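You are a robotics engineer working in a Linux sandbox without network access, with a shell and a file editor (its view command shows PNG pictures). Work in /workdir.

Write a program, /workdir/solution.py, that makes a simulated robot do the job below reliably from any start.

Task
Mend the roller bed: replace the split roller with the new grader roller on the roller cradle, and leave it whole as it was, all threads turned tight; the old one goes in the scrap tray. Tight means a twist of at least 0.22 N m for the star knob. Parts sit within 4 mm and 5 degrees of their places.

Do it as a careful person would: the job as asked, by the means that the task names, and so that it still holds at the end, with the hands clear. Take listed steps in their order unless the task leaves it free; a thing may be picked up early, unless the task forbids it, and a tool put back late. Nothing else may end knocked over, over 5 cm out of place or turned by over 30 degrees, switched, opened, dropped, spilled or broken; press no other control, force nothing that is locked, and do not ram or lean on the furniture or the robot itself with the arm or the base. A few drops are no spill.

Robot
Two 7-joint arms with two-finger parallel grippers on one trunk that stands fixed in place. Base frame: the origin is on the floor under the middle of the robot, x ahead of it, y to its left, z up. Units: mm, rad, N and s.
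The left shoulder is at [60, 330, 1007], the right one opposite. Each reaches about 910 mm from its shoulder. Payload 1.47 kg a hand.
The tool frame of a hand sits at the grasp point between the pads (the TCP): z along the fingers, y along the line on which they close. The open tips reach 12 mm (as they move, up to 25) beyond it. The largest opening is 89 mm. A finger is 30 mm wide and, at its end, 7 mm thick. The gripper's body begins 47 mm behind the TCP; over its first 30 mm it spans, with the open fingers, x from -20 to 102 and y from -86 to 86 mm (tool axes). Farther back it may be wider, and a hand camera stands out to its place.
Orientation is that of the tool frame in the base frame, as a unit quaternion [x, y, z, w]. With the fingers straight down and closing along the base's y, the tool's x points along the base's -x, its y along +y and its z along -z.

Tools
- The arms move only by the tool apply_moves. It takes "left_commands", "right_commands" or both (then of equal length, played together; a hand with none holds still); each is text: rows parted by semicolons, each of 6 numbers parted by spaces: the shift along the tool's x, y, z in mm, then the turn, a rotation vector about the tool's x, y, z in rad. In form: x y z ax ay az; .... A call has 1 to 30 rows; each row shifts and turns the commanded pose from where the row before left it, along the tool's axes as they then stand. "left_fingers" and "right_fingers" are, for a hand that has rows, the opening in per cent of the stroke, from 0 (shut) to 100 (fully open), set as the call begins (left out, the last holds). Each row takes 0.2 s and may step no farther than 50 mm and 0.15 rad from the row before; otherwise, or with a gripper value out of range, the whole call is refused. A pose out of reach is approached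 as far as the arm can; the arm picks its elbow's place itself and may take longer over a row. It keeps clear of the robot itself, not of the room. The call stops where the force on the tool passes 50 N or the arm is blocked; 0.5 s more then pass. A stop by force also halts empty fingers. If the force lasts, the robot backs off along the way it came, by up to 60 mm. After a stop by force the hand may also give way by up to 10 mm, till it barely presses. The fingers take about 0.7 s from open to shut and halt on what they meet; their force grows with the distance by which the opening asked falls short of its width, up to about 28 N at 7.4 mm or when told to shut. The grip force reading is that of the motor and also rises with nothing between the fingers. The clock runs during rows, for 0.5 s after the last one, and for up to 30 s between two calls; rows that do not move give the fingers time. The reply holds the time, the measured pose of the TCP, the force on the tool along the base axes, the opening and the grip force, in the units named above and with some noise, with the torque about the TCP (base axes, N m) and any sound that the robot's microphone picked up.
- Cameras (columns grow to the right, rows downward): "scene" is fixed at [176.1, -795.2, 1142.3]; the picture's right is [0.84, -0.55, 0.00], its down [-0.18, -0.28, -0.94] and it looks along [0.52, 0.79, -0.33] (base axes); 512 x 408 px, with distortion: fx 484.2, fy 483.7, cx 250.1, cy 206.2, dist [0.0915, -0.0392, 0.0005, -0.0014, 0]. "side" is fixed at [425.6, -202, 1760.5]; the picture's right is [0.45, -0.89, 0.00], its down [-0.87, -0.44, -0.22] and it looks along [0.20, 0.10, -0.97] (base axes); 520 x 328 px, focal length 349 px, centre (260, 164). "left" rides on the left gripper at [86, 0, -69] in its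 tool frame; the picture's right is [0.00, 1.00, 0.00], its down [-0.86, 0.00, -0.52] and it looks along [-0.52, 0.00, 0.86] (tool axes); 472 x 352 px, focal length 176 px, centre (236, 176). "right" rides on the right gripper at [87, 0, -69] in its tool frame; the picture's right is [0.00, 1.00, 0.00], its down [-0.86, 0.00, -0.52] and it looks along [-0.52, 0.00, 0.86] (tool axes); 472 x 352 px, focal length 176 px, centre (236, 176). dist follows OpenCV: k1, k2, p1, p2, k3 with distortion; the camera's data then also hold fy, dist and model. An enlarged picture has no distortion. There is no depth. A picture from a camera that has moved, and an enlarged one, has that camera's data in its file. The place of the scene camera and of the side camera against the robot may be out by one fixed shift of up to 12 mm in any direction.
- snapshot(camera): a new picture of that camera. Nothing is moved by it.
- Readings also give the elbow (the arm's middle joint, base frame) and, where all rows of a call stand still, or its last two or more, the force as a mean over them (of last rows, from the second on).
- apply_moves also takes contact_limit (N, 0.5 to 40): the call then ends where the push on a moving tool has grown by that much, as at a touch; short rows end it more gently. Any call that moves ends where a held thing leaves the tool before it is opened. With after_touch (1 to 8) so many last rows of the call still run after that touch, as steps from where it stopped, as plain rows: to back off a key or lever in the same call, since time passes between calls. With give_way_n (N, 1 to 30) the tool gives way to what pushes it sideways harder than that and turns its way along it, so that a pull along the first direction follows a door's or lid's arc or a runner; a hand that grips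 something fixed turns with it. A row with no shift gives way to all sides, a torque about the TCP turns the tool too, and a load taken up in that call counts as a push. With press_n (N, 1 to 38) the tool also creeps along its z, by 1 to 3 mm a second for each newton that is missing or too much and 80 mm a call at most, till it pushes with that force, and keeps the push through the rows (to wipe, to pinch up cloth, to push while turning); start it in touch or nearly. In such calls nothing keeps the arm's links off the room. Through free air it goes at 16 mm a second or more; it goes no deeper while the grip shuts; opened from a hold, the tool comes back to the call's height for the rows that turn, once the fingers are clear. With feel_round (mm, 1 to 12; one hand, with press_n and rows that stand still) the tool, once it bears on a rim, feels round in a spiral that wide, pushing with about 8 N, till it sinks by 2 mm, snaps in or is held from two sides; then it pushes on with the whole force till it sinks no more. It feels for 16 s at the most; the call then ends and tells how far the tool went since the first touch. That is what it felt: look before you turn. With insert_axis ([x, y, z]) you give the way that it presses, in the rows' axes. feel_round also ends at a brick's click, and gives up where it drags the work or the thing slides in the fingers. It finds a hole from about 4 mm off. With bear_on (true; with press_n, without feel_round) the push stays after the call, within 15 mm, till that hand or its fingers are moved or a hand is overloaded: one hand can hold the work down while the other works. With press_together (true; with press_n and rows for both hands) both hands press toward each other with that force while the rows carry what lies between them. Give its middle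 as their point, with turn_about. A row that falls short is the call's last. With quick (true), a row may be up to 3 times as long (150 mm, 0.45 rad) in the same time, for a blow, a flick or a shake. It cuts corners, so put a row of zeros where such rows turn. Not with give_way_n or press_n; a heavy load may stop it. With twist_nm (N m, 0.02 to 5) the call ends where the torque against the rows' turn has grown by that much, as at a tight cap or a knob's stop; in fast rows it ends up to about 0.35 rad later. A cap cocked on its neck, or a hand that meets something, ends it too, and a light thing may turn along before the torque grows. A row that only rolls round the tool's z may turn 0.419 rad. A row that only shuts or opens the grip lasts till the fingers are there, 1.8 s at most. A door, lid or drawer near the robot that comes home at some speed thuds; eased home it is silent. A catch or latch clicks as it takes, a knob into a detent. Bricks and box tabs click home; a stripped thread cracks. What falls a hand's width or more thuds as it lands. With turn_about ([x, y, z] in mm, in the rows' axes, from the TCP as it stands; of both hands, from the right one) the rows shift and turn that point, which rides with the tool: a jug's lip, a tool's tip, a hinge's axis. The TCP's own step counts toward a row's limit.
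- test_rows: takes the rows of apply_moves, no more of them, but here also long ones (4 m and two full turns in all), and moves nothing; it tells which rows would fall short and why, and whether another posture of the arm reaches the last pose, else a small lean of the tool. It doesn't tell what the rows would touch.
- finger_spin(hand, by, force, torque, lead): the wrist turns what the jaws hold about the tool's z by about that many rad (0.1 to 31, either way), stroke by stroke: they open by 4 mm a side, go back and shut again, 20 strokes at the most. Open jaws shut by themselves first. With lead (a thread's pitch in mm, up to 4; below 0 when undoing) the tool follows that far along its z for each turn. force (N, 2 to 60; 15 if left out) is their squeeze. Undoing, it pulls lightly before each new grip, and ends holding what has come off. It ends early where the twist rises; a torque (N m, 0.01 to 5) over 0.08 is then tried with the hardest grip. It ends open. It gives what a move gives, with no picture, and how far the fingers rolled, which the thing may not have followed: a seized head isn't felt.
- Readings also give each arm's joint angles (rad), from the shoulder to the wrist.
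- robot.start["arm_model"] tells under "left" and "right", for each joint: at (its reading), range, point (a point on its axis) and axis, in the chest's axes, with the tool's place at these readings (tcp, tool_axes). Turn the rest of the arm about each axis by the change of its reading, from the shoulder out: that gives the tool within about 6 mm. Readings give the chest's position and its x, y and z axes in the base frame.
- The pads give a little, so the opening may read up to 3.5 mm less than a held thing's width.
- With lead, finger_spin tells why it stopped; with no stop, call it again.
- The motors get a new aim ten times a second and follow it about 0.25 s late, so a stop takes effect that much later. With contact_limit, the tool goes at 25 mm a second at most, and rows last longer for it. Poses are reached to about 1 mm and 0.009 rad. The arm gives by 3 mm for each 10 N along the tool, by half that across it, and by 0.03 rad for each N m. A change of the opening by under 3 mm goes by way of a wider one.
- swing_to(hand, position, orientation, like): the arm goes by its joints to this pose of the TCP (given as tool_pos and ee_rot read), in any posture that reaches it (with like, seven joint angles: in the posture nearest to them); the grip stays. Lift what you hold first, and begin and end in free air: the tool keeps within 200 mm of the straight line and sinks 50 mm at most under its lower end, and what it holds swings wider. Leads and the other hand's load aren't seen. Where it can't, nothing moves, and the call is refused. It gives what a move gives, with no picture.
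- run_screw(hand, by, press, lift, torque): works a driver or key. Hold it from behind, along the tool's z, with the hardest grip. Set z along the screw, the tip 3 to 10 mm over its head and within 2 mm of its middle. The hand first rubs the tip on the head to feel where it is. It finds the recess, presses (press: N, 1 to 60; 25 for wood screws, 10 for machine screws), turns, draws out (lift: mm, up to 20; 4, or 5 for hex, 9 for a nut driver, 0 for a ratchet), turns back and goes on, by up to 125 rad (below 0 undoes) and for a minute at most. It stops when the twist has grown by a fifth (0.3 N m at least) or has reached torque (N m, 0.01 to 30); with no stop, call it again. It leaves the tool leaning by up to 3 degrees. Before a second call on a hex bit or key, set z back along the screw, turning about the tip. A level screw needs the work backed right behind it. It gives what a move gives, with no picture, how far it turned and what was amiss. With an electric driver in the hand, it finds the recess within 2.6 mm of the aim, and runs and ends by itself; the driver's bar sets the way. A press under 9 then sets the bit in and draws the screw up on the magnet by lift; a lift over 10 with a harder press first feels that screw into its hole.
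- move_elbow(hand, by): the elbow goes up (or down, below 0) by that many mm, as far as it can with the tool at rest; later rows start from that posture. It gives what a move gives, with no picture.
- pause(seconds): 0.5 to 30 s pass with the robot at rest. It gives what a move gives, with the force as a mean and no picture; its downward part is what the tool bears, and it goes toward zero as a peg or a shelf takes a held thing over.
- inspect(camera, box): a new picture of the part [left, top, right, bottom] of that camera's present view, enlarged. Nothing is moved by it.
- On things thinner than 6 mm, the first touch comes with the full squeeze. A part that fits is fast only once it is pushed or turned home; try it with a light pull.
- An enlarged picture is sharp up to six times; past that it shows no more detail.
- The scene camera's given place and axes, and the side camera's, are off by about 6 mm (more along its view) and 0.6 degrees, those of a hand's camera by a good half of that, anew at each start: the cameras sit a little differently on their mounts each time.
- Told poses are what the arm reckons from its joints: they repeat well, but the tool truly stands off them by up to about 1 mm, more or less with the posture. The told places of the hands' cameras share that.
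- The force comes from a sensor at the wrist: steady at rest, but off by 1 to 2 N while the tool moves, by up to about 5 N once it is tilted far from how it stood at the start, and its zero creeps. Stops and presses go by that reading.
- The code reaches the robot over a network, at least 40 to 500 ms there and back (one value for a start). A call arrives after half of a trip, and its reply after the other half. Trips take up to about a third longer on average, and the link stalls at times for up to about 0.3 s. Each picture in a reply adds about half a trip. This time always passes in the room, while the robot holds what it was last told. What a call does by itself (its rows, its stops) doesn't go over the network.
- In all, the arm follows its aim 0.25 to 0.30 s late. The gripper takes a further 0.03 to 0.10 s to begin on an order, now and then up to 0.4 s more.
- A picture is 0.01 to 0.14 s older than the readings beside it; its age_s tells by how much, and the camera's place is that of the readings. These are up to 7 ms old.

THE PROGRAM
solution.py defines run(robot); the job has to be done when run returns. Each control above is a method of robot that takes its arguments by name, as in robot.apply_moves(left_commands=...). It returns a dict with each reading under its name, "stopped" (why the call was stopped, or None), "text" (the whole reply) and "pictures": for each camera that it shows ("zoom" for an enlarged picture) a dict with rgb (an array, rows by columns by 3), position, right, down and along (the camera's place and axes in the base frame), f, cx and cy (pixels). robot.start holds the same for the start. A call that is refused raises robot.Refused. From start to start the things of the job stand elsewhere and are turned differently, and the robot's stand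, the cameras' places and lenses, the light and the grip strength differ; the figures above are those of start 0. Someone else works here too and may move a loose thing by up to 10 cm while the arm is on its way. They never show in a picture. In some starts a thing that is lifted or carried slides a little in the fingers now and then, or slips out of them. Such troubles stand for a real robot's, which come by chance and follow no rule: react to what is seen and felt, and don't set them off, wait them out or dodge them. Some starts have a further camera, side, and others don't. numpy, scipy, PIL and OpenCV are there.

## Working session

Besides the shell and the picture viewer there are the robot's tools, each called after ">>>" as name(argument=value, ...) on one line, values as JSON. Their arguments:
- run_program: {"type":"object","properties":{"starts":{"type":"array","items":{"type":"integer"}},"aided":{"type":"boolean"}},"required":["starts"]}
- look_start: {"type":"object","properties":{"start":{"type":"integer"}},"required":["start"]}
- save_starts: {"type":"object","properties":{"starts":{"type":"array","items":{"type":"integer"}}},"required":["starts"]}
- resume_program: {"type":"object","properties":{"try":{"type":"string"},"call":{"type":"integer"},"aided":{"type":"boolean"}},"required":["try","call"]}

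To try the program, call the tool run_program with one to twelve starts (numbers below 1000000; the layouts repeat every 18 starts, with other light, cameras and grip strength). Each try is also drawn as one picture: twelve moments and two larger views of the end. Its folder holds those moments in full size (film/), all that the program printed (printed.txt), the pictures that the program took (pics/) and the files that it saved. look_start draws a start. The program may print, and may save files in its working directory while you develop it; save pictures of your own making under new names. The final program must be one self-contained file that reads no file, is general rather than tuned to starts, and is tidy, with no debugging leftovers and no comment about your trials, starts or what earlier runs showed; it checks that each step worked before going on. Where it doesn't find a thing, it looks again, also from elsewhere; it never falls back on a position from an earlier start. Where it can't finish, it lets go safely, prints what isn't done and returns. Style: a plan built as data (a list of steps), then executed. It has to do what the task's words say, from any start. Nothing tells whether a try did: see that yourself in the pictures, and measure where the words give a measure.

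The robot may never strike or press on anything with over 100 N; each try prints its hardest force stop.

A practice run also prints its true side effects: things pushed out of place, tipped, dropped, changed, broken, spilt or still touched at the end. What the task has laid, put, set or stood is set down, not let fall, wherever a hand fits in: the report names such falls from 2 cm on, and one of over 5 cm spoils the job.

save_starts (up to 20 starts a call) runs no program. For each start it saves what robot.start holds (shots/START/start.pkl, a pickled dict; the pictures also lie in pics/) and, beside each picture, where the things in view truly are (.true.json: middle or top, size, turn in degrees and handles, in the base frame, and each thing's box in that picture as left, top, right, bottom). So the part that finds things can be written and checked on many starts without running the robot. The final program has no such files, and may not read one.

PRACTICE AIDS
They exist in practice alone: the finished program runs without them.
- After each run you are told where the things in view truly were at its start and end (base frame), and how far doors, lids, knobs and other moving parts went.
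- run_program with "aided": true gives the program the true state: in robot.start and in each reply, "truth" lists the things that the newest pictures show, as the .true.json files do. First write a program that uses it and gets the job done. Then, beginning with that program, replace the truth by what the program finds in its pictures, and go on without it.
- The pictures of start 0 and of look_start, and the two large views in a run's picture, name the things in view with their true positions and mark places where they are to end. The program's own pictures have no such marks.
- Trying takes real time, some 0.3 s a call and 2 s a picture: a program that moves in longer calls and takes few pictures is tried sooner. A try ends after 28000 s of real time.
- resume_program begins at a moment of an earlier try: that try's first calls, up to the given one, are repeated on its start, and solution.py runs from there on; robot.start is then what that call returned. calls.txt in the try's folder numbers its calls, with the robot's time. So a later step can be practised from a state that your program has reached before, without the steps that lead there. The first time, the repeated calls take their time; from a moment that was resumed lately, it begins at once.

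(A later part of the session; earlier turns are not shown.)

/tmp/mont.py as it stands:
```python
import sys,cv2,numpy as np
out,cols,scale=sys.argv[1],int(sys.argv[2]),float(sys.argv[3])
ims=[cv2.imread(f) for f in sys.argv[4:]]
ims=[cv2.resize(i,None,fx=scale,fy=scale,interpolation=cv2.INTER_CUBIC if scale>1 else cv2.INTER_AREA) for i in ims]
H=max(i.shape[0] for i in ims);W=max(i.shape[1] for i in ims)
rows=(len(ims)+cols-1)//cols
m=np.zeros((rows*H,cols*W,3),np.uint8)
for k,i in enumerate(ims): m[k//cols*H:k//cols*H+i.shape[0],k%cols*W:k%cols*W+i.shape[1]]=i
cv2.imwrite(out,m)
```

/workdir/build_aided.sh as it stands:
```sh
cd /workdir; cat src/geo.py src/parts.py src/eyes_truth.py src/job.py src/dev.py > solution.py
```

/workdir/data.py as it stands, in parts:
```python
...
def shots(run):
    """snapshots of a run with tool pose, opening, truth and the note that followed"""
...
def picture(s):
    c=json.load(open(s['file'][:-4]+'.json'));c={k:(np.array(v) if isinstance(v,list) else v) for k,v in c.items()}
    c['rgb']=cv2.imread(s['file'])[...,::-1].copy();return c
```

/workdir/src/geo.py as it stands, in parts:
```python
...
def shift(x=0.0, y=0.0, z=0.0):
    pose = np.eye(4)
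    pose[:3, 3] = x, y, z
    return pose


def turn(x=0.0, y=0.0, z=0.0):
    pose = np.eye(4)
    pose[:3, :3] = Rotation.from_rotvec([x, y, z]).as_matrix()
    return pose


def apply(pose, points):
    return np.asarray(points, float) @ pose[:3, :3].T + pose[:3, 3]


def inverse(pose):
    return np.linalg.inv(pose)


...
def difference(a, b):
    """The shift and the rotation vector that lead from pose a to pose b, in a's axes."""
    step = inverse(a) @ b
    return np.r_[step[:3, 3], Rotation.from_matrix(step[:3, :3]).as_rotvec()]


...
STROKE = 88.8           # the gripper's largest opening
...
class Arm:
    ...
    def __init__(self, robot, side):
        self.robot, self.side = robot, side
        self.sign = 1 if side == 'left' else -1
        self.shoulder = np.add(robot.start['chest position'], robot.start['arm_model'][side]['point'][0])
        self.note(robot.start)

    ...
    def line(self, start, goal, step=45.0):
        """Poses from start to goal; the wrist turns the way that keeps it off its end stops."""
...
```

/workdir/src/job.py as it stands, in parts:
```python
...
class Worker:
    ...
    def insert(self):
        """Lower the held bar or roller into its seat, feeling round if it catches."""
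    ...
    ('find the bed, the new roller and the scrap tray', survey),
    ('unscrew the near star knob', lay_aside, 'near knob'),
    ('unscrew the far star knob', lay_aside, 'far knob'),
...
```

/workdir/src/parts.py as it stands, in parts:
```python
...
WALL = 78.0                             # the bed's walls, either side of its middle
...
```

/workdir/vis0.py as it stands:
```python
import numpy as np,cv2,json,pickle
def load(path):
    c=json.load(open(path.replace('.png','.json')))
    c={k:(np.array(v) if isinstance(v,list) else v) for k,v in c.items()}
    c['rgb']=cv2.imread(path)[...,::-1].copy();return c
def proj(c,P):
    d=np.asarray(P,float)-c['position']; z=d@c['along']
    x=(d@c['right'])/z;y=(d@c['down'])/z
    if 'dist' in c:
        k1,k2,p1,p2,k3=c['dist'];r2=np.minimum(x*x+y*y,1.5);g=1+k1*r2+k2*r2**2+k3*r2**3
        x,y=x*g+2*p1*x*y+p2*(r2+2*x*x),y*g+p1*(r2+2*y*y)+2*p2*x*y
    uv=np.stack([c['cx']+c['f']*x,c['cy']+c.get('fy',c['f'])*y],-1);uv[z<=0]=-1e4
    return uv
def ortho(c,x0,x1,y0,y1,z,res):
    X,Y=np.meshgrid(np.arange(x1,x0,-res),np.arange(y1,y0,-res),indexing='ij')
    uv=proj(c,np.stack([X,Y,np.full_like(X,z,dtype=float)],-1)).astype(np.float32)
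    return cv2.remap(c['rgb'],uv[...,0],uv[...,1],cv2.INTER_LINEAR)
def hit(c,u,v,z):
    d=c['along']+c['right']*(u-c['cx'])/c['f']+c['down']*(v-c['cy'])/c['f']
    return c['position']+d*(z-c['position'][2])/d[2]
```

```bash
cd /workdir && cat > /tmp/col.py <<'E'
import sys;sys.path.insert(0,'/workdir')
from data import *
from vis0 import proj
np.set_printoptions(suppress=True,precision=2,linewidth=170)
def med(c,P):
    uv=proj(c,np.array(P,float)).round().astype(int);ok=(uv[:,0]>=0)&(uv[:,0]<472)&(uv[:,1]>=0)&(uv[:,1]<352)
    return np.median(c['rgb'][uv[ok,1],uv[ok,0]],0) if ok.any() else np.zeros(3)
fs=[]
for r in sorted(glob.glob('runs/01[34]*')):
    S=shots(r)
    for s in S[:2]:
        c=picture(s);T=S[0]['truth']+S[1]['truth'];K=np.array([t['centre'] for t in T if t['name']=='star knob']);o=np.array([(K[:,0].min()+K[:,0].max())/2,K[0,1],740])
        g=lambda us,vs,z:[o+(u,v,z) for u in us for v in vs]
        row=dict(table=g(range(-150,-110,5),range(-200,200,20),0),blue=g(range(-30,30,5),(-90,30,90),60),grey=g(range(-45,45,5),(-38,-22),57),red=g(range(-60,60,5),(-136,136),6),bar=g((-78,78),list(range(-100,-30,5))+list(range(30,100,5)),70),knob=g((-82,-74,74,82),(-5,0,5),95),tray=g(range(-60,60,10),range(-360,-320,10),4))
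        print(r[9:],s['side'][0],' '.join(f"{k}{med(c,P).astype(int).tolist()}".replace(' ','') for k,P in row.items()))
        fs.append(s['file'])
os.system('python3 /tmp/mont.py view/m1.png 6 0.66 '+' '.join(fs))
E
python3 /tmp/col.py
```

```text
start14 l table[187,168,135] blue[61,108,183] grey[115,118,123] red[92,96,113] bar[150,154,160] knob[62,63,65] tray[0,0,0]
start14 r table[182,165,139] blue[72,115,187] grey[116,121,130] red[88,104,130] bar[170,155,136] knob[87,86,91] tray[212,170,67]
start7 l table[195,178,154] blue[58,101,192] grey[71,75,89] red[177,156,142] bar[158,163,177] knob[66,65,75] tray[215,169,62]
start7 r table[196,175,147] blue[61,106,191] grey[100,106,121] red[96,54,64] bar[72,72,85] knob[64,63,67] tray[223,172,68]
start19 l table[198,175,135] blue[77,120,190] grey[111,112,111] red[115,92,103] bar[181,160,135] knob[85,81,77] tray[211,166,55]
start19 r table[207,178,133] blue[64,107,171] grey[122,118,111] red[96,88,82] bar[165,161,156] knob[71,68,64] tray[229,179,74]
start20 l table[223,204,166] blue[94,133,214] grey[91,89,94] red[146,131,154] bar[198,202,208] knob[86,87,89] tray[224,178,60]
start20 r table[224,202,163] blue[87,141,226] grey[136,141,149] red[129,108,124] bar[157,160,159] knob[72,72,74] tray[236,199,102]
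start21 l table[235,216,180] blue[83,142,236] grey[135,141,151] red[137,100,138] bar[222,225,230] knob[87,86,90] tray[241,196,71]
start21 r table[237,214,176] blue[78,130,211] grey[149,150,156] red[129,133,136] bar[193,192,197] knob[78,77,79] tray[253,209,107]
start22 l table[185,168,134] blue[62,107,182] grey[103,109,110] red[95,68,75] bar[153,159,164] knob[64,66,68] tray[205,164,56]
start22 r table[188,177,141] blue[73,128,209] grey[112,123,129] red[98,95,116] bar[177,186,184] knob[79,82,80] tray[219,184,70]
start24 l table[228,189,154] blue[82,124,207] grey[123,115,120] red[129,88,106] bar[206,191,195] knob[84,78,79] tray[232,168,60]
start24 r table[222,200,167] blue[76,129,221] grey[128,132,142] red[95,82,89] bar[191,192,200] knob[77,77,80] tray[235,191,88]
start26 l table[216,190,149] blue[79,130,211] grey[134,134,135] red[124,80,94] bar[196,194,194] knob[79,76,77] tray[238,185,60]
start26 r table[224,201,163] blue[84,139,230] grey[135,142,151] red[118,93,120] bar[198,196,195] knob[89,87,85] tray[252,205,87]
start27 l table[201,182,146] blue[71,113,192] grey[87,89,92] red[116,107,123] bar[176,181,185] knob[78,78,80] tray[232,184,66]
start27 r table[216,195,159] blue[77,129,216] grey[110,117,126] red[104,81,87] bar[186,186,187] knob[84,82,82] tray[240,192,82]
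start28 l table[186,163,135] blue[62,108,188] grey[114,114,123] red[103,57,62] bar[168,165,175] knob[64,62,66] tray[206,157,55]
start28 r table[186,166,135] blue[67,113,192] grey[108,115,126] red[60,56,62] bar[167,169,171] knob[78,78,78] tray[204,161,63]
start30 l table[255,234,183] blue[98,152,244] grey[139,129,127] red[147,95,104] bar[226,220,217] knob[101,95,93] tray[255,224,75]
start30 r table[227,211,168] blue[89,147,234] grey[129,140,149] red[93,96,98] bar[197,202,198] knob[87,87,86] tray[251,210,88]
start31 l table[241,211,166] blue[83,141,228] grey[155,157,157] red[138,81,83] bar[218,215,215] knob[86,82,82] tray[255,203,71]
start31 r table[222,213,177] blue[89,140,228] grey[128,143,150] red[111,115,133] bar[197,212,219] knob[99,103,106] tray[241,209,88]
start33 l table[210,192,159] blue[68,120,206] grey[126,132,139] red[105,86,115] bar[172,177,184] knob[72,73,77] tray[0,0,0]
start33 r table[192,164,129] blue[65,108,176] grey[117,117,117] red[98,97,126] bar[169,161,154] knob[72,67,65] tray[212,161,64]
start35 l table[179,166,138] blue[58,108,191] grey[107,114,124] red[93,94,114] bar[156,163,172] knob[61,64,67] tray[202,162,56]
start35 r table[209,186,151] blue[74,123,206] grey[122,127,136] red[92,97,114] bar[181,180,181] knob[83,81,83] tray[232,180,68]
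```

View /workdir/view/m1.png

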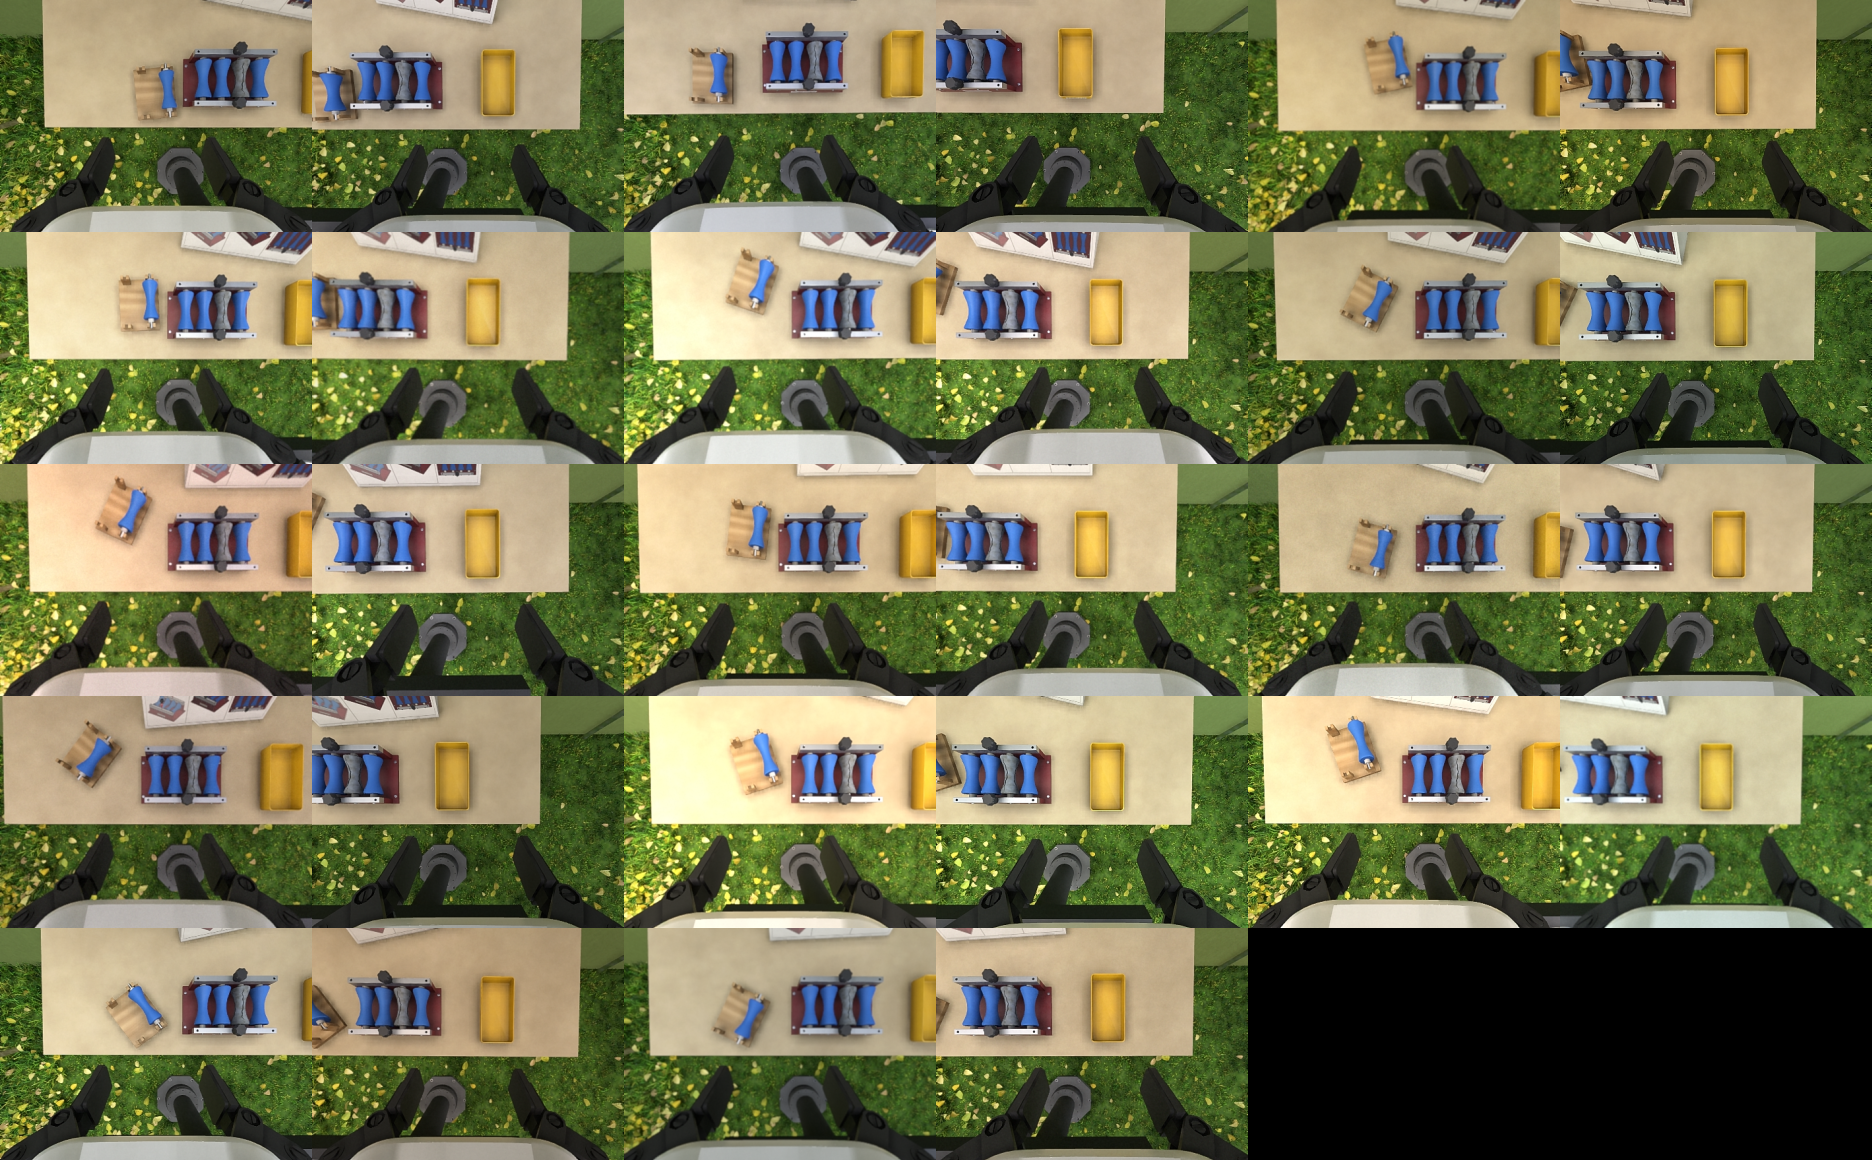

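```bash
cd /workdir && cat > src/see.py <<'E'


# ---------------------------------------------------------------- shapes: lists of (colour, convex pieces)

def block(x, y, z):
    """The corners of a box, given as its extents along x, y and z."""
    return np.array([(a, b, c) for a in x for b in y for c in z], float)


def drum(*rings, x=0.0, y=0.0):
    """An upright round piece, given as rings of (radius, z)."""
    angle = np.linspace(0, 2 * math.pi, 32, endpoint=False)
    return np.vstack([np.c_[x + r * np.cos(angle), y + r * np.sin(angle), 0 * angle + z] for r, z in rings])


def placed(pose, shape):
    return [(colour, [apply(pose, piece) for piece in pieces]) for colour, pieces in shape]


RP = [14.7, 25.0, 55.0, 23.0, 58.0]
def roller_shape(colour):
    rings = [(RP[3], -RP[4])] + [(RP[0] + (RP[1]-RP[0]) * (s / RP[2]) ** 2, s) for s in np.linspace(-RP[2], RP[2], 11)] + [(RP[3], RP[4])]
    return placed(turn(y=math.pi / 2), [(colour, [drum(*pair) for pair in zip(rings, rings[1:])])])


KP = [18.0, 4.0, 15.8, -0.5, 10.0]
def knob_shape():
    lobes = [drum((KP[1], KP[3]), (KP[1], 12.5), x=(KP[0]-KP[1]) * math.cos(a), y=(KP[0]-KP[1]) * math.sin(a))
             for a in np.arange(7) * 2 * math.pi / 7]
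    return [('dark', lobes + [drum((KP[2], KP[3]), (KP[2], 12.5)), drum((KP[4], -12.5), (KP[4], 0))])]


BP = [3.3, 113, 3.3]
def bar_shape():
    return [('silver', [block((-125, 125), (-8, 8), (10,))]),
            ('dark', [drum((r, 10), x=x) for x, r in ((-BP[1],BP[0]), (0,BP[2]), (BP[1],BP[0]))])]


def frame_shape():
    return [('red', [block((-90, 90), (-143, 143), (0, 6))]
             + [block((x - 8, x + 8), (-125, 125), (6, 50)) for x in (-WALL, WALL)])]


def tray_shape():
    return [('yellow', [np.vstack([drum((10, -20), (10, 20), x=x, y=y) for x in (-100, 100) for y in (-45, 45)])])]


def hand_shape(opening):
    """What hides the view: the fingers with their links, and the gripper's body."""
    half = opening / 2
    pieces = [block((-40, 24), (-45, 45), (-80, -46))]
    for side in (-1, 1):
        pieces.append(block((-17, 17), (side * (half - 1), side * (half + 12)), (-36, 26 - 15 * (opening / STROKE) ** 3)))
        pieces.append(np.vstack([block((-17, 19), (side * half, side * (half + 17)), (-20,)),
                                 block((-17, 19), (side * 12, side * (half + 48)), (-52,))]))
    return [('dark', pieces)]


# ---------------------------------------------------------------- pictures

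TABLE_COLOUR = np.array([215.0, 192.0, 155.0])      # pictures are balanced to make the table look like this


def ramp(value, low, high):
    return np.clip((value - low) / (high - low), 0, 1)


def likeness(rgb, colour):
    """How much balanced pixels look like a colour, from 0 to 1."""
    red, green, blue = np.moveaxis(rgb, -1, 0) + 6
    warm, rosy, light = (red - blue) / (red + blue), (red - green) / (red + green), (red + green + blue) / 580
    neutral = ramp(warm, 0.13, 0.05) * ramp(warm, -0.25, -0.15) * ramp(rosy, -0.12, -0.07)
    return {
        'blue': lambda: ramp(warm, -0.12, -0.35),
        'red': lambda: ramp(rosy, 0.09, 0.2) * ramp(blue / green, 0.7, 0.85),
        'yellow': lambda: ramp(warm, 0.26, 0.42) * ramp(rosy, -0.02, 0.04) * ramp(blue / green, 0.7, 0.58),
        'table': lambda: ramp(abs(warm - 0.17), 0.11, 0.07) * ramp(abs(rosy - 0.055), 0.055, 0.035) * ramp(light, 0.4, 0.6),
        'silver': lambda: neutral * ramp(light, 0.3, 0.9),
        'grey': lambda: neutral * ramp(light, 0.15, 0.3) * ramp(light, 1.0, 0.85),
        'dark': lambda: ramp(light, 0.9, 0.35) * ramp(abs(warm), 0.35, 0.2) * ramp(abs(rosy), 0.2, 0.1),
    }[colour]()


class View:
    """A picture from a hand's camera."""

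    def __init__(self, picture, arm, gain, mount):
        self.side, self.tool, self.opening = arm.side, arm.pose, arm.opening
        self.rgb = (picture['rgb'] * gain).astype(np.float32)
        self.f, self.centre = picture['f'], np.array([picture['cx'], picture['cy']])
        self.told = shift(*picture['position'])
        self.told[:3, :3] = Rotation.from_matrix(np.c_[picture['right'], picture['down'], picture['along']]).as_matrix()
        self.camera = self.told @ mount

    def project(self, points, camera=None):
        camera = self.camera if camera is None else camera
        local = (points - camera[:3, 3]) @ camera[:3, :3]
        return self.centre - HALF + self.f * local[..., :2] / np.maximum(local[..., 2:], 5.0)

    def sample(self, image, pixels):
        return cv2.remap(image, pixels.astype(np.float32), None, cv2.INTER_LINEAR)

    def cover(self, shape):
        """The pixels that a shape covers."""
        mask = np.zeros(self.rgb.shape[:2], np.uint8)
        for _, pieces in shape:
            for piece in pieces:
                hull = cv2.convexHull(np.round(16 * self.project(piece)).astype(np.int32))
                cv2.fillConvexPoly(mask, hull, 1, shift=4)
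        return mask

    def clear(self, hidden=()):
        """The pixels in which neither the hand nor the hidden shape is in the way."""
        return 1 - self.cover(placed(self.tool, hand_shape(self.opening)) + list(hidden))

    def outline(self, pieces):
        """Points along the outline of convex pieces, with the outward normals in the picture."""
        points, normals = [], []
        for piece in pieces:
            pixels = self.project(piece)
            start = cv2.convexHull(pixels.astype(np.float32), returnPoints=False)[:, 0]
            end = np.roll(start, -1)
            side = pixels[end] - pixels[start]
            length = np.linalg.norm(side, axis=1) + 1e-9
            walk = np.interp(np.arange(1, length.sum(), 2.5), np.r_[0, np.cumsum(length)], np.arange(len(start) + 1))
            index = walk.astype(int)
            points.append(piece[start[index]] + (walk - index)[:, None] * (piece[end[index]] - piece[start[index]]))
            normals.append(side[index, ::-1] * (1, -1) / length[index, None])
        points, normals = np.vstack(points), np.vstack(normals)
        outside = self.project(points) + 1.6 * normals
        if not len(points):
            return points, normals
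        keep = self.sample(self.cover([(None, pieces)]), outside[None])[0] == 0
        return points[keep], normals[keep]

    def edges(self, shape, reach, clear):
        """For the visible points of a shape's outline, the edge of its colour nearby.

        Gives rows of: the point, its normal, the edge's pixel and how sure the edge is."""
        rows = [np.zeros((0, 8))]
        offsets = np.arange(-reach - 2.5, reach + 2.6, 0.5)
        for colour, pieces in shape:
            points, normals = self.outline(pieces)
            if not len(points):
                continue
            pixels = self.project(points)
            lines = pixels[:, None] + offsets[:, None] * normals[:, None]
            rgb, free = self.sample(self.rgb, lines), self.sample(clear, lines)
            like = likeness(rgb, colour)
            slope = np.linalg.norm(rgb[:, 2:] - rgb[:, :-2], axis=-1)
            before, here, after = slope[:, 3:-5], slope[:, 4:-4], slope[:, 5:-3]
            sure = np.maximum(like[:, 1:-9] - like[:, 9:-1], 0) * ramp(here, 4, 20) * free[:, :-10] * free[:, 10:]
            sure *= (here >= before) & (here > after)
            best = np.arange(len(points)), np.argmax(sure * np.sqrt(here) / (1 + (offsets[5:-5] / reach) ** 2), axis=1)
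            peak = 0.25 * (before - after)[best] / np.minimum((before + after - 2 * here)[best], -1e-6)
            found = pixels + (offsets[5:-5][best[1]] + np.clip(peak, -0.25, 0.25))[:, None] * normals
            middle = len(offsets) // 2
            rows.append(np.c_[points, normals, found, sure[best]][free[:, middle - 5] & free[:, middle + 5] > 0])
        return np.vstack(rows)

    def misfit(self, edges, motion=np.eye(4), camera=None):
        """How many pixels the outline's points lie off their edges, after a motion of the shape."""
        pixels = self.project(apply(motion, edges[:, :3]), camera)
        return np.sum((pixels - edges[:, 5:7]) * edges[:, 3:5], axis=1)
HALF=0.5

def small(step):
    """A pose from a shift and a rotation vector."""
    return shift(*step[:3]) @ turn(*step[3:])


def solve(residuals, spread):
    """The step that fits best, each of its numbers kept near 0 according to its spread."""
    spread = np.asarray(spread, float)

    def cost(x):
        misfit, sure = residuals(x * spread)
        return np.r_[np.sqrt(sure * np.log1p((misfit / 0.7) ** 2)) * np.sign(misfit), x]
    return least_squares(cost, np.zeros(len(spread)), method='lm', max_nfev=25 * len(spread)).x * spread
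E
cat > lab.py <<'E'
import sys,time,types
sys.path.insert(0,'/workdir')
from data import *
np.set_printoptions(suppress=True,precision=2,linewidth=170)
for f in ('geo','parts','see'): exec(compile(open(f'/workdir/src/{f}.py').read(),f,'exec'))
RUNS=sorted(glob.glob('/workdir/runs/01[34]*'))
def fake(s): return types.SimpleNamespace(side=s['side'],pose=s['tool'],opening=s['opening'])
def gain_of(rgb):
    rgb=rgb.reshape(-1,3).astype(float);r,g,b=rgb.T+6
    ok=(abs((r-b)/(r+b)-.17)<.11)&(abs((r-g)/(r+g)-.055)<.055)&(g>120)
    return TABLE_COLOUR/np.median(rgb[ok],0)
def bed_truth(S):
    T=S[0]['truth']+S[1]['truth'];K=np.array([t['centre'] for t in T if t['name']=='star knob']);return shift((K[:,0].min()+K[:,0].max())/2,K[0,1],740)
def draw(v,E,k=3,box=None,res=None):
    im=cv2.resize(np.clip(v.rgb,0,255).astype(np.uint8)[...,::-1],None,fx=k,fy=k,interpolation=cv2.INTER_CUBIC)
    for e,p in zip(E,v.project(E[:,:3])):
        cv2.circle(im,tuple(np.round((p+.5)*k-.5).astype(int).tolist()),1,(0,255,0) if e[7]>.15 else (0,0,255),-1)
        if e[7]>.15: cv2.line(im,tuple(np.round((p+.5)*k-.5).astype(int).tolist()),tuple(np.round((e[5:7]+.5)*k-.5).astype(int).tolist()),(0,255,255),1)
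    if box: im=im[box[1]*k:box[3]*k,box[0]*k:box[2]*k]
    return im
def grid(ims,cols,out='/workdir/view/m1.png'):
    H=max(i.shape[0] for i in ims);W=max(i.shape[1] for i in ims);rows=(len(ims)+cols-1)//cols
    m=np.zeros((rows*H,cols*W,3),np.uint8)
    for k,i in enumerate(ims): m[k//cols*H:k//cols*H+i.shape[0],k%cols*W:k%cols*W+i.shape[1]]=i
    cv2.imwrite(out,m)
def bed_shape0():
    blue=sum([placed(shift(0,v,45),roller_shape('blue'))[0][1] for v in (-90,30,90)],[])
    bars=[placed(shift(x,0,60)@turn(z=math.pi/2),bar_shape()) for x in(-WALL,WALL)]
    return [('blue',blue),('silver',bars[0][0][1]+bars[1][0][1]),('dark',bars[0][1][1][::2]+bars[1][1][1][::2])]+frame_shape()
E
cat > /tmp/t1.py <<'E'
exec(open('/workdir/lab.py').read())
S=shots(RUNS[3]);B=bed_truth(S);ims=[]
for s in S[2:4]+S[5:7]:
    c=picture(s);v=View(c,fake(s),gain_of(picture(S[s['side']=='right'])['rgb']),np.eye(4));t=time.time()
    for reach in (8,4,2.5,2.5):
        E=v.edges(placed(B,bed_shape0()),reach,v.clear())
        x=solve(lambda x:(v.misfit(E,camera=v.camera@small(x)),E[:,7]),[5,5,5,.02,.02,.02]);v.camera=v.camera@small(x)
    E=v.edges(placed(B,bed_shape0()),2.5,v.clear())
    print(difference(v.told,v.camera)*[1,1,1,100,100,100],len(E),np.median(abs(v.misfit(E)[E[:,7]>.3])),time.time()-t)
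    v.rgb[...,0]+=60*(1-v.clear())
    ims.append(draw(v,E,2))
grid(ims,2)
E
python3 /tmp/t1.py
```

```text
[ 0.51 -0.44 -6.45 -0.16  0.31 -0.25] 918 0.34115236997280685 0.0719614028930664
[-0.49 -1.84 -6.53 -1.03  1.19 -0.21] 1196 0.47358998469700875 0.09360313415527344
[ 2.49  3.8   2.57  0.69 -0.93 -0.43] 1035 0.31679582595534744 0.07345247268676758
[-1.04 -0.56  0.54 -1.19  0.53 -0.12] 1033 0.406957633754383 0.08322525024414062
```

View /workdir/view/m1.png

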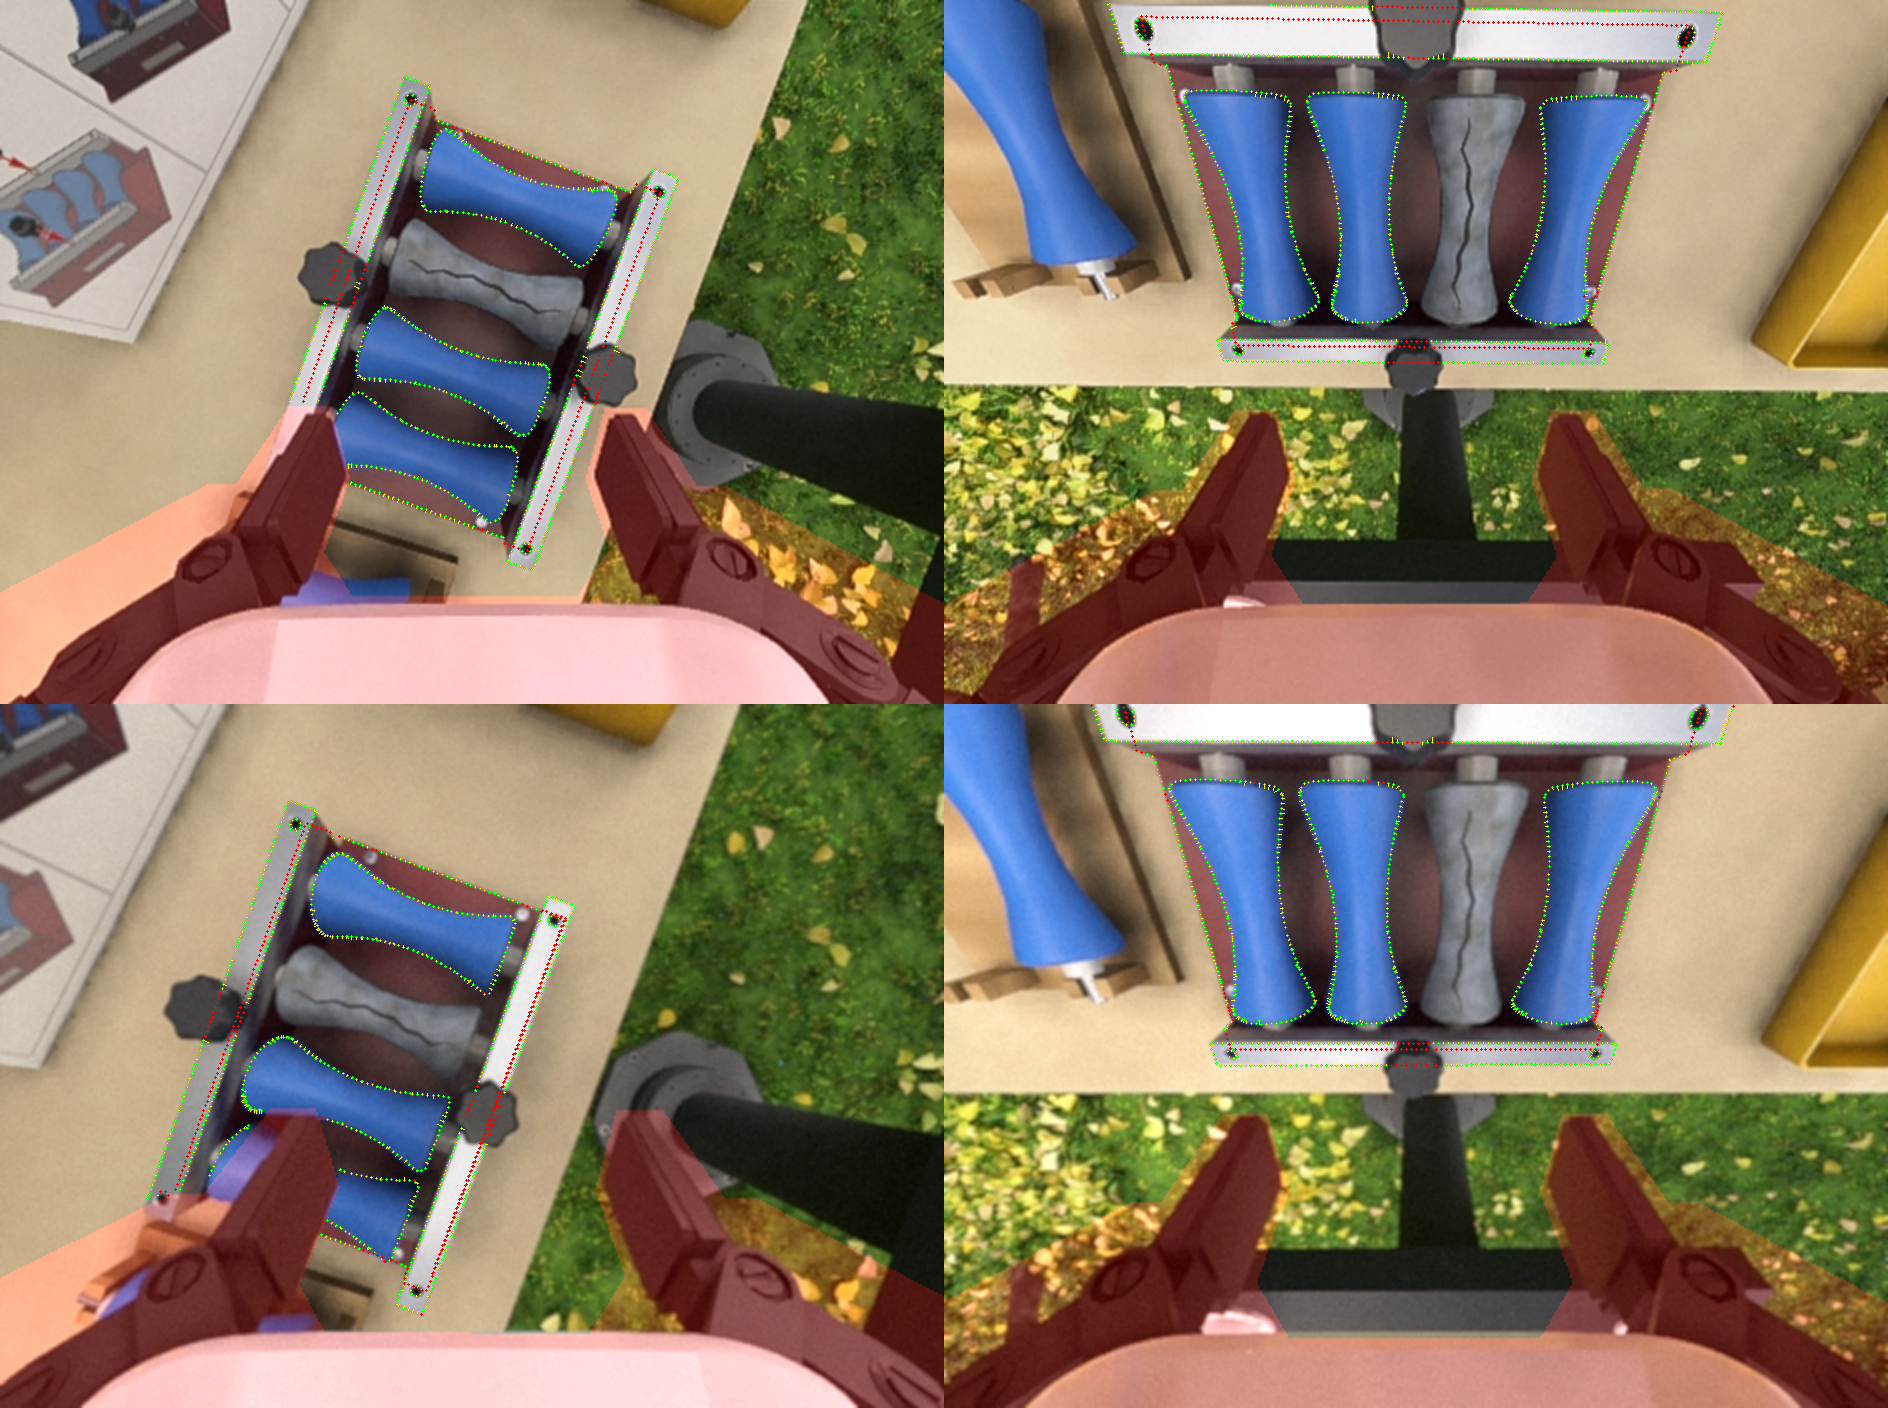

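```bash
cd /workdir && cat > /tmp/t2.py <<'E'
exec(open('/workdir/lab.py').read())
from scipy.optimize import minimize
V=[]
for r in RUNS[::2]:
    S=shots(r);B=bed_truth(S)
    for s in S[2:8]:
        v=View(picture(s),fake(s),gain_of(picture(S[s['side']=='right'])['rgb']),np.eye(4));v.B=B;v.cl=v.clear();V.append(v)
def refit(reaches):
    for v in V:
        for reach in reaches:
            E=v.edges(placed(v.B,bed_shape0()),reach,v.cl)
            x=solve(lambda x:(v.misfit(E,camera=v.camera@small(x)),E[:,7]),[5,5,5,.02,.02,.02]);v.camera=v.camera@small(x)
refit((8,4,2.5))
def score(gi):
    c=0;n=0
    for v in V:
        E=v.edges(placed(v.B,[bed_shape0()[gi]]),2.5,v.cl);m=v.misfit(E);c+=np.sum(E[:,7]*np.log1p((m/.7)**2));n+=E[:,7].sum()
    return c/n
def tune(P,gi,idx,d=.3):
    for i in idx:
        p=P[i];c=[]
        for k in(-1,0,1): P[i]=p+k*d;c.append(score(gi))
        den=c[0]+c[2]-2*c[1];P[i]=p+d*(np.clip(.5*(c[0]-c[2])/den,-2,2) if den>0 else np.sign(c[0]-c[2]))
    print(gi,np.array(P),score(gi))
for it in range(4):
    tune(RP,0,range(5));tune(BP,2,(0,1),.2);refit((2.5,));print([round(score(g),3) for g in range(4)])
rows=[]
for v in V:
    E=v.edges(placed(v.B,[bed_shape0()[0]]),2.5,v.cl);E=E[E[:,7]>.5];L=apply(inverse(v.B),E[:,:3]);z=(E[:,:3]-v.camera[:3,3])@v.camera[:3,2]
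    rows.append(np.c_[abs(L[:,0]),-v.misfit(E)*z/v.f])
rows=np.vstack(rows)
print([(a,round(float(np.median(rows[(rows[:,0]>=a)&(rows[:,0]<a+3),1])),2)) for a in range(0,58,3)])
for gi in(1,3):
  rows=[]
  for v in V:
    E=v.edges(placed(v.B,[bed_shape0()[gi]]),2.5,v.cl);E=E[E[:,7]>.5];L=apply(inverse(v.B),E[:,:3]);z=(E[:,:3]-v.camera[:3,3])@v.camera[:3,2]
    rows.append(np.c_[abs(L),-v.misfit(E)*z/v.f])
  rows=np.vstack(rows)
  for ax,val in ((0,70),(0,86),(0,90),(1,125),(1,143)):
    for z in (0,6,50,70):
        k=(abs(rows[:,ax]-val)<.01)&(abs(rows[:,2]-z)<.01)
        if k.sum()>10: print(gi,ax,val,z,k.sum(),np.median(rows[k,3]).round(2))
for v in V: print(v.side,difference(v.told,v.camera)*[1,1,1,100,100,100])
E
time python3 /tmp/t2.py
```

```text
0 [14.56 25.6  54.7  23.6  57.95] 0.42071398164831514
2 [  3.4 113.4   3.3] 0.3036358380658059
[np.float64(0.42), np.float64(0.221), np.float64(0.278), np.float64(0.55)]
0 [14.49 26.2  54.1  23.83 57.89] 0.3248855937083143
2 [  3.43 113.66   3.3 ] 0.23857841224917403
[np.float64(0.325), np.float64(0.206), np.float64(0.211), np.float64(0.607)]
0 [14.32 26.35 53.5  23.82 57.86] 0.3007111346205506
2 [  3.44 113.76   3.3 ] 0.20436593984569415
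[np.float64(0.299), np.float64(0.206), np.float64(0.195), np.float64(0.613)]
0 [14.24 26.25 53.2  23.85 57.84] 0.2897076112703865
2 [  3.44 113.8    3.3 ] 0.19243988883785462
[np.float64(0.29), np.float64(0.209), np.float64(0.193), np.float64(0.602)]
[(0, -0.08), (3, -0.26), (6, -0.36), (9, -0.12), (12, -0.08), (15, -0.04), (18, -0.02), (21, -0.01), (24, -0.16), (27, 0.03), (30, 0.42), (33, 0.37), (36, 0.38), (39, 0.37), (42, 0.37), (45, -0.03), (48, -0.31), (51, -0.57), (54, 0.1), (57, -0.03)]
1 0 70 70 6125 0.05
1 0 86 70 5138 -0.32
1 1 125 70 846 -0.46
3 1 125 50 14 -1.99
3 1 143 6 3032 0.88
left [-2.97 -0.47 -2.12 -0.34 -0.32  0.17]
left [-2.5  -0.96 -2.49 -0.48  0.01  0.24]
left [-2.56 -0.12 -1.74 -0.41  0.52  0.29]
right [-0.08 -6.76 -5.4   0.22 -1.03  0.31]
right [-1.33 -7.25 -5.87  0.14 -0.49  0.39]
right [-1.68 -6.52 -6.41  0.42  0.05  0.55]
left [-1.12 -6.29 -4.52  0.04 -0.27  0.01]
left [-2.18 -9.1  -5.67  0.41  0.31  0.12]
left [ 0.42 -8.61 -5.64  0.84  0.44  0.43]
right [ 0.15 -1.13  1.27  0.18 -1.04  0.12]
right [-2.3  -1.12  1.63  0.19 -0.51  0.21]
right [-3.04 -2.23  0.54  0.66 -0.39  0.29]
left [ 1.69  3.27 -2.76 -0.38  0.    0.46]
left [ 0.35  3.34 -2.04 -0.29  0.01  0.34]
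left [-1.22  3.6  -2.7   0.34  0.42  0.58]
right [ 0.83  2.01 -5.21 -0.   -0.43  0.06]
right [-1.2   1.95 -6.04 -0.25  0.22 -0.01]
right [-2.33  2.65 -6.51  0.35  0.49  0.3 ]
left [ 1.84 -0.6  -3.15 -0.44 -0.05  0.11]
left [ 1.75 -0.59 -2.76 -0.39  0.1  -0.01]
left [ 0.48  1.22 -3.65  0.45  0.66  0.03]
right [ 1.93  1.09 11.97  0.42 -0.59  0.25]
right [ 1.1  -1.17 10.81 -0.35 -0.03  0.25]
right [ 1.94  1.37 11.01  0.97  0.1   0.39]
left [ 0.13 -0.59 -7.74  0.01 -0.04  0.14]
left [ 0.47 -1.61 -8.28 -0.11  0.04  0.11]
left [ 1.05 -0.83 -7.67  0.22  0.33  0.27]
right [ 6.49 -1.09 -0.8  -0.15 -0.08 -0.1 ]
right [ 5.75 -1.57 -0.43 -0.5   0.11  0.04]
right [ 5.62 -0.89 -0.81 -0.15 -0.05  0.08]
left [ 4.1  -1.38  1.78 -0.16 -0.21  0.13]
left [ 4.11 -2.4   1.56 -0.4   0.1   0.09]
left [ 2.11 -0.27  1.87  0.12  1.23  0.32]
right [ 0.45 -4.1   4.79 -0.32 -0.55 -0.07]
right [-0.52 -4.78  4.17 -0.48 -0.25  0.05]
right [-0.43 -3.18  3.93  0.22  0.12  0.2 ]
left [ 0.16  0.28  0.18 -0.04  0.44  0.24]
left [-0.09  0.8   0.49 -0.08  0.38  0.2 ]
left [-0.58  2.06 -0.08  0.28  0.77  0.23]
right [ 2.5  -2.19 -4.35  0.07 -0.47 -0.53]
right [-0.21 -2.48 -4.55  0.09  0.42 -0.39]
right [ 0.9  -2.91 -4.75  0.28  0.33 -0.37]
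real	0m25.361s
user	0m25.334s
sys	0m0.180s
```

```bash
cd /workdir && python3 - <<'E'
s=open('src/see.py').read()
a=s.index('RP = [');b=s.index('KP = ')
s=s[:a]+'''RS = [0, 10, 20, 30, 38, 46, 52, 55.5, 58]
RP = [14.2, 14.5, 15.9, 18.3, 20.7, 23.1, 24.8, 25, 23.5]
def roller_shape(colour):
    rings = [(r, -s) for r, s in zip(RP[:0:-1], RS[:0:-1])] + list(zip(RP, RS))
    return placed(turn(y=math.pi / 2), [(colour, [drum(*pair) for pair in zip(rings, rings[1:])])])


'''+s[b:]
s=s.replace('BP = [3.3, 113, 3.3]','BP = [3.45, 114, 3.45]').replace('(-143, 143)','(-144, 144)')
open('src/see.py','w').write(s)
s=open('/tmp/t2.py').read()
s=s.replace("tune(RP,0,range(5));","tune(RP,0,range(9));tune(RS,0,(7,8));")
s=s.replace("for v in V: print(v.side,difference(v.told,v.camera)*[1,1,1,100,100,100])","""
NOM=shift(86.6,0,-69.4);NOM[:3,:3]=Rotation.from_matrix(np.c_[[0,1,0],[-.8565,0,-.5162],[-.5162,0,.8565]]).as_matrix()
for name,f in (('told',lambda v:v.told),('tool',lambda v:v.tool@NOM)):
    D=np.array([difference(f(v),v.camera)*[1,1,1,100,100,100] for v in V]).reshape(-1,3,6);print(name,D.std(1,ddof=1).mean(0),D.mean((0,1)));print((D-D.mean(1,keepdims=True)).reshape(-1,6,6).mean(0))
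    e=[]
    for k in range(0,len(V),3):
        M=small(np.mean([difference(f(v),v.camera) for v in V[k:k+3]],0))
        for v in V[k:k+3]: e.append(apply(f(v)@M@inverse(v.camera),v.B[:3,3]+(0,0,50))-v.B[:3,3]-(0,0,50))
    print('at the bed',np.std(e,0))
""")
open('/tmp/t2.py','w').write(s)
E
time python3 /tmp/t2.py
```

```text
0 [14.12 14.48 15.9  18.29 21.06 23.54 25.4  25.3  24.1 ] 0.2673565714173434
0 [ 0.   10.   20.   30.   38.   46.   52.   54.9  57.81] 0.2553205481488749
2 [  3.45 113.93   3.45] 0.17100374730128898
[np.float64(0.258), np.float64(0.175), np.float64(0.17), np.float64(0.09)]
0 [14.13 14.49 15.9  18.24 20.92 23.44 25.32 25.63 24.24] 0.25217333408837633
0 [ 0.   10.   20.   30.   38.   46.   52.   54.49 57.77] 0.2497250887447439
2 [  3.46 113.96   3.45] 0.16756844555329667
[np.float64(0.249), np.float64(0.174), np.float64(0.168), np.float64(0.089)]
0 [14.12 14.49 15.91 18.26 20.96 23.42 25.28 25.57 24.22] 0.24842638035430883
0 [ 0.   10.   20.   30.   38.   46.   52.   54.36 57.76] 0.24789220434356038
2 [  3.46 113.96   3.45] 0.16783515817212
[np.float64(0.249), np.float64(0.175), np.float64(0.167), np.float64(0.09)]
0 [14.12 14.49 15.91 18.25 20.96 23.43 25.27 25.59 24.24] 0.24714689106915272
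0 [ 0.   10.   20.   30.   38.   46.   52.   54.42 57.75] 0.24759950626763322
2 [  3.46 113.96   3.45] 0.16722328276102214
[np.float64(0.248), np.float64(0.175), np.float64(0.168), np.float64(0.089)]
[(0, 0.05), (3, -0.04), (6, -0.11), (9, 0.05), (12, 0.06), (15, 0.06), (18, 0.12), (21, -0.11), (24, -0.21), (27, -0.03), (30, 0.1), (33, 0.01), (36, 0.01), (39, -0.06), (42, -0.05), (45, 0.02), (48, -0.06), (51, 0.01), (54, 0.15), (57, -0.05)]
1 0 70 70 6096 0.02
1 0 86 70 5144 -0.25
1 1 125 70 850 -0.3
3 1 125 50 19 -1.92
told [0.62 0.54 0.38 0.16 0.17 0.08] [ 0.36 -1.12 -1.54  0.14  0.08  0.16]
[[-0.2   0.18  0.12 -0.1  -0.09 -0.03]
 [-0.05 -0.27  0.06 -0.03 -0.07 -0.04]
 [ 0.24  0.09 -0.18  0.13  0.16  0.07]
 [ 0.45  0.01  0.16 -0.1  -0.13 -0.05]
 [-0.26  0.09  0.19 -0.05  0.   -0.02]
 [-0.19 -0.09 -0.35  0.15  0.13  0.06]]
at the bed [0.68 0.6  0.29]
tool [0.42 0.43 0.39 0.16 0.17 0.14] [ 0.45 -1.19 -1.36  0.01  0.07  0.2 ]
[[ 0.18  0.06 -0.07 -0.06 -0.07 -0.12]
 [-0.04 -0.11  0.32 -0.06 -0.05  0.  ]
 [-0.14  0.05 -0.25  0.11  0.12  0.12]
 [ 0.3  -0.26  0.2  -0.16 -0.15 -0.07]
 [-0.04  0.04  0.21 -0.    0.    0.03]
 [-0.26  0.22 -0.41  0.16  0.14  0.04]]
at the bed [0.36 0.38 0.34]
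real	0m51.724s
user	0m51.551s
sys	0m0.110s
```

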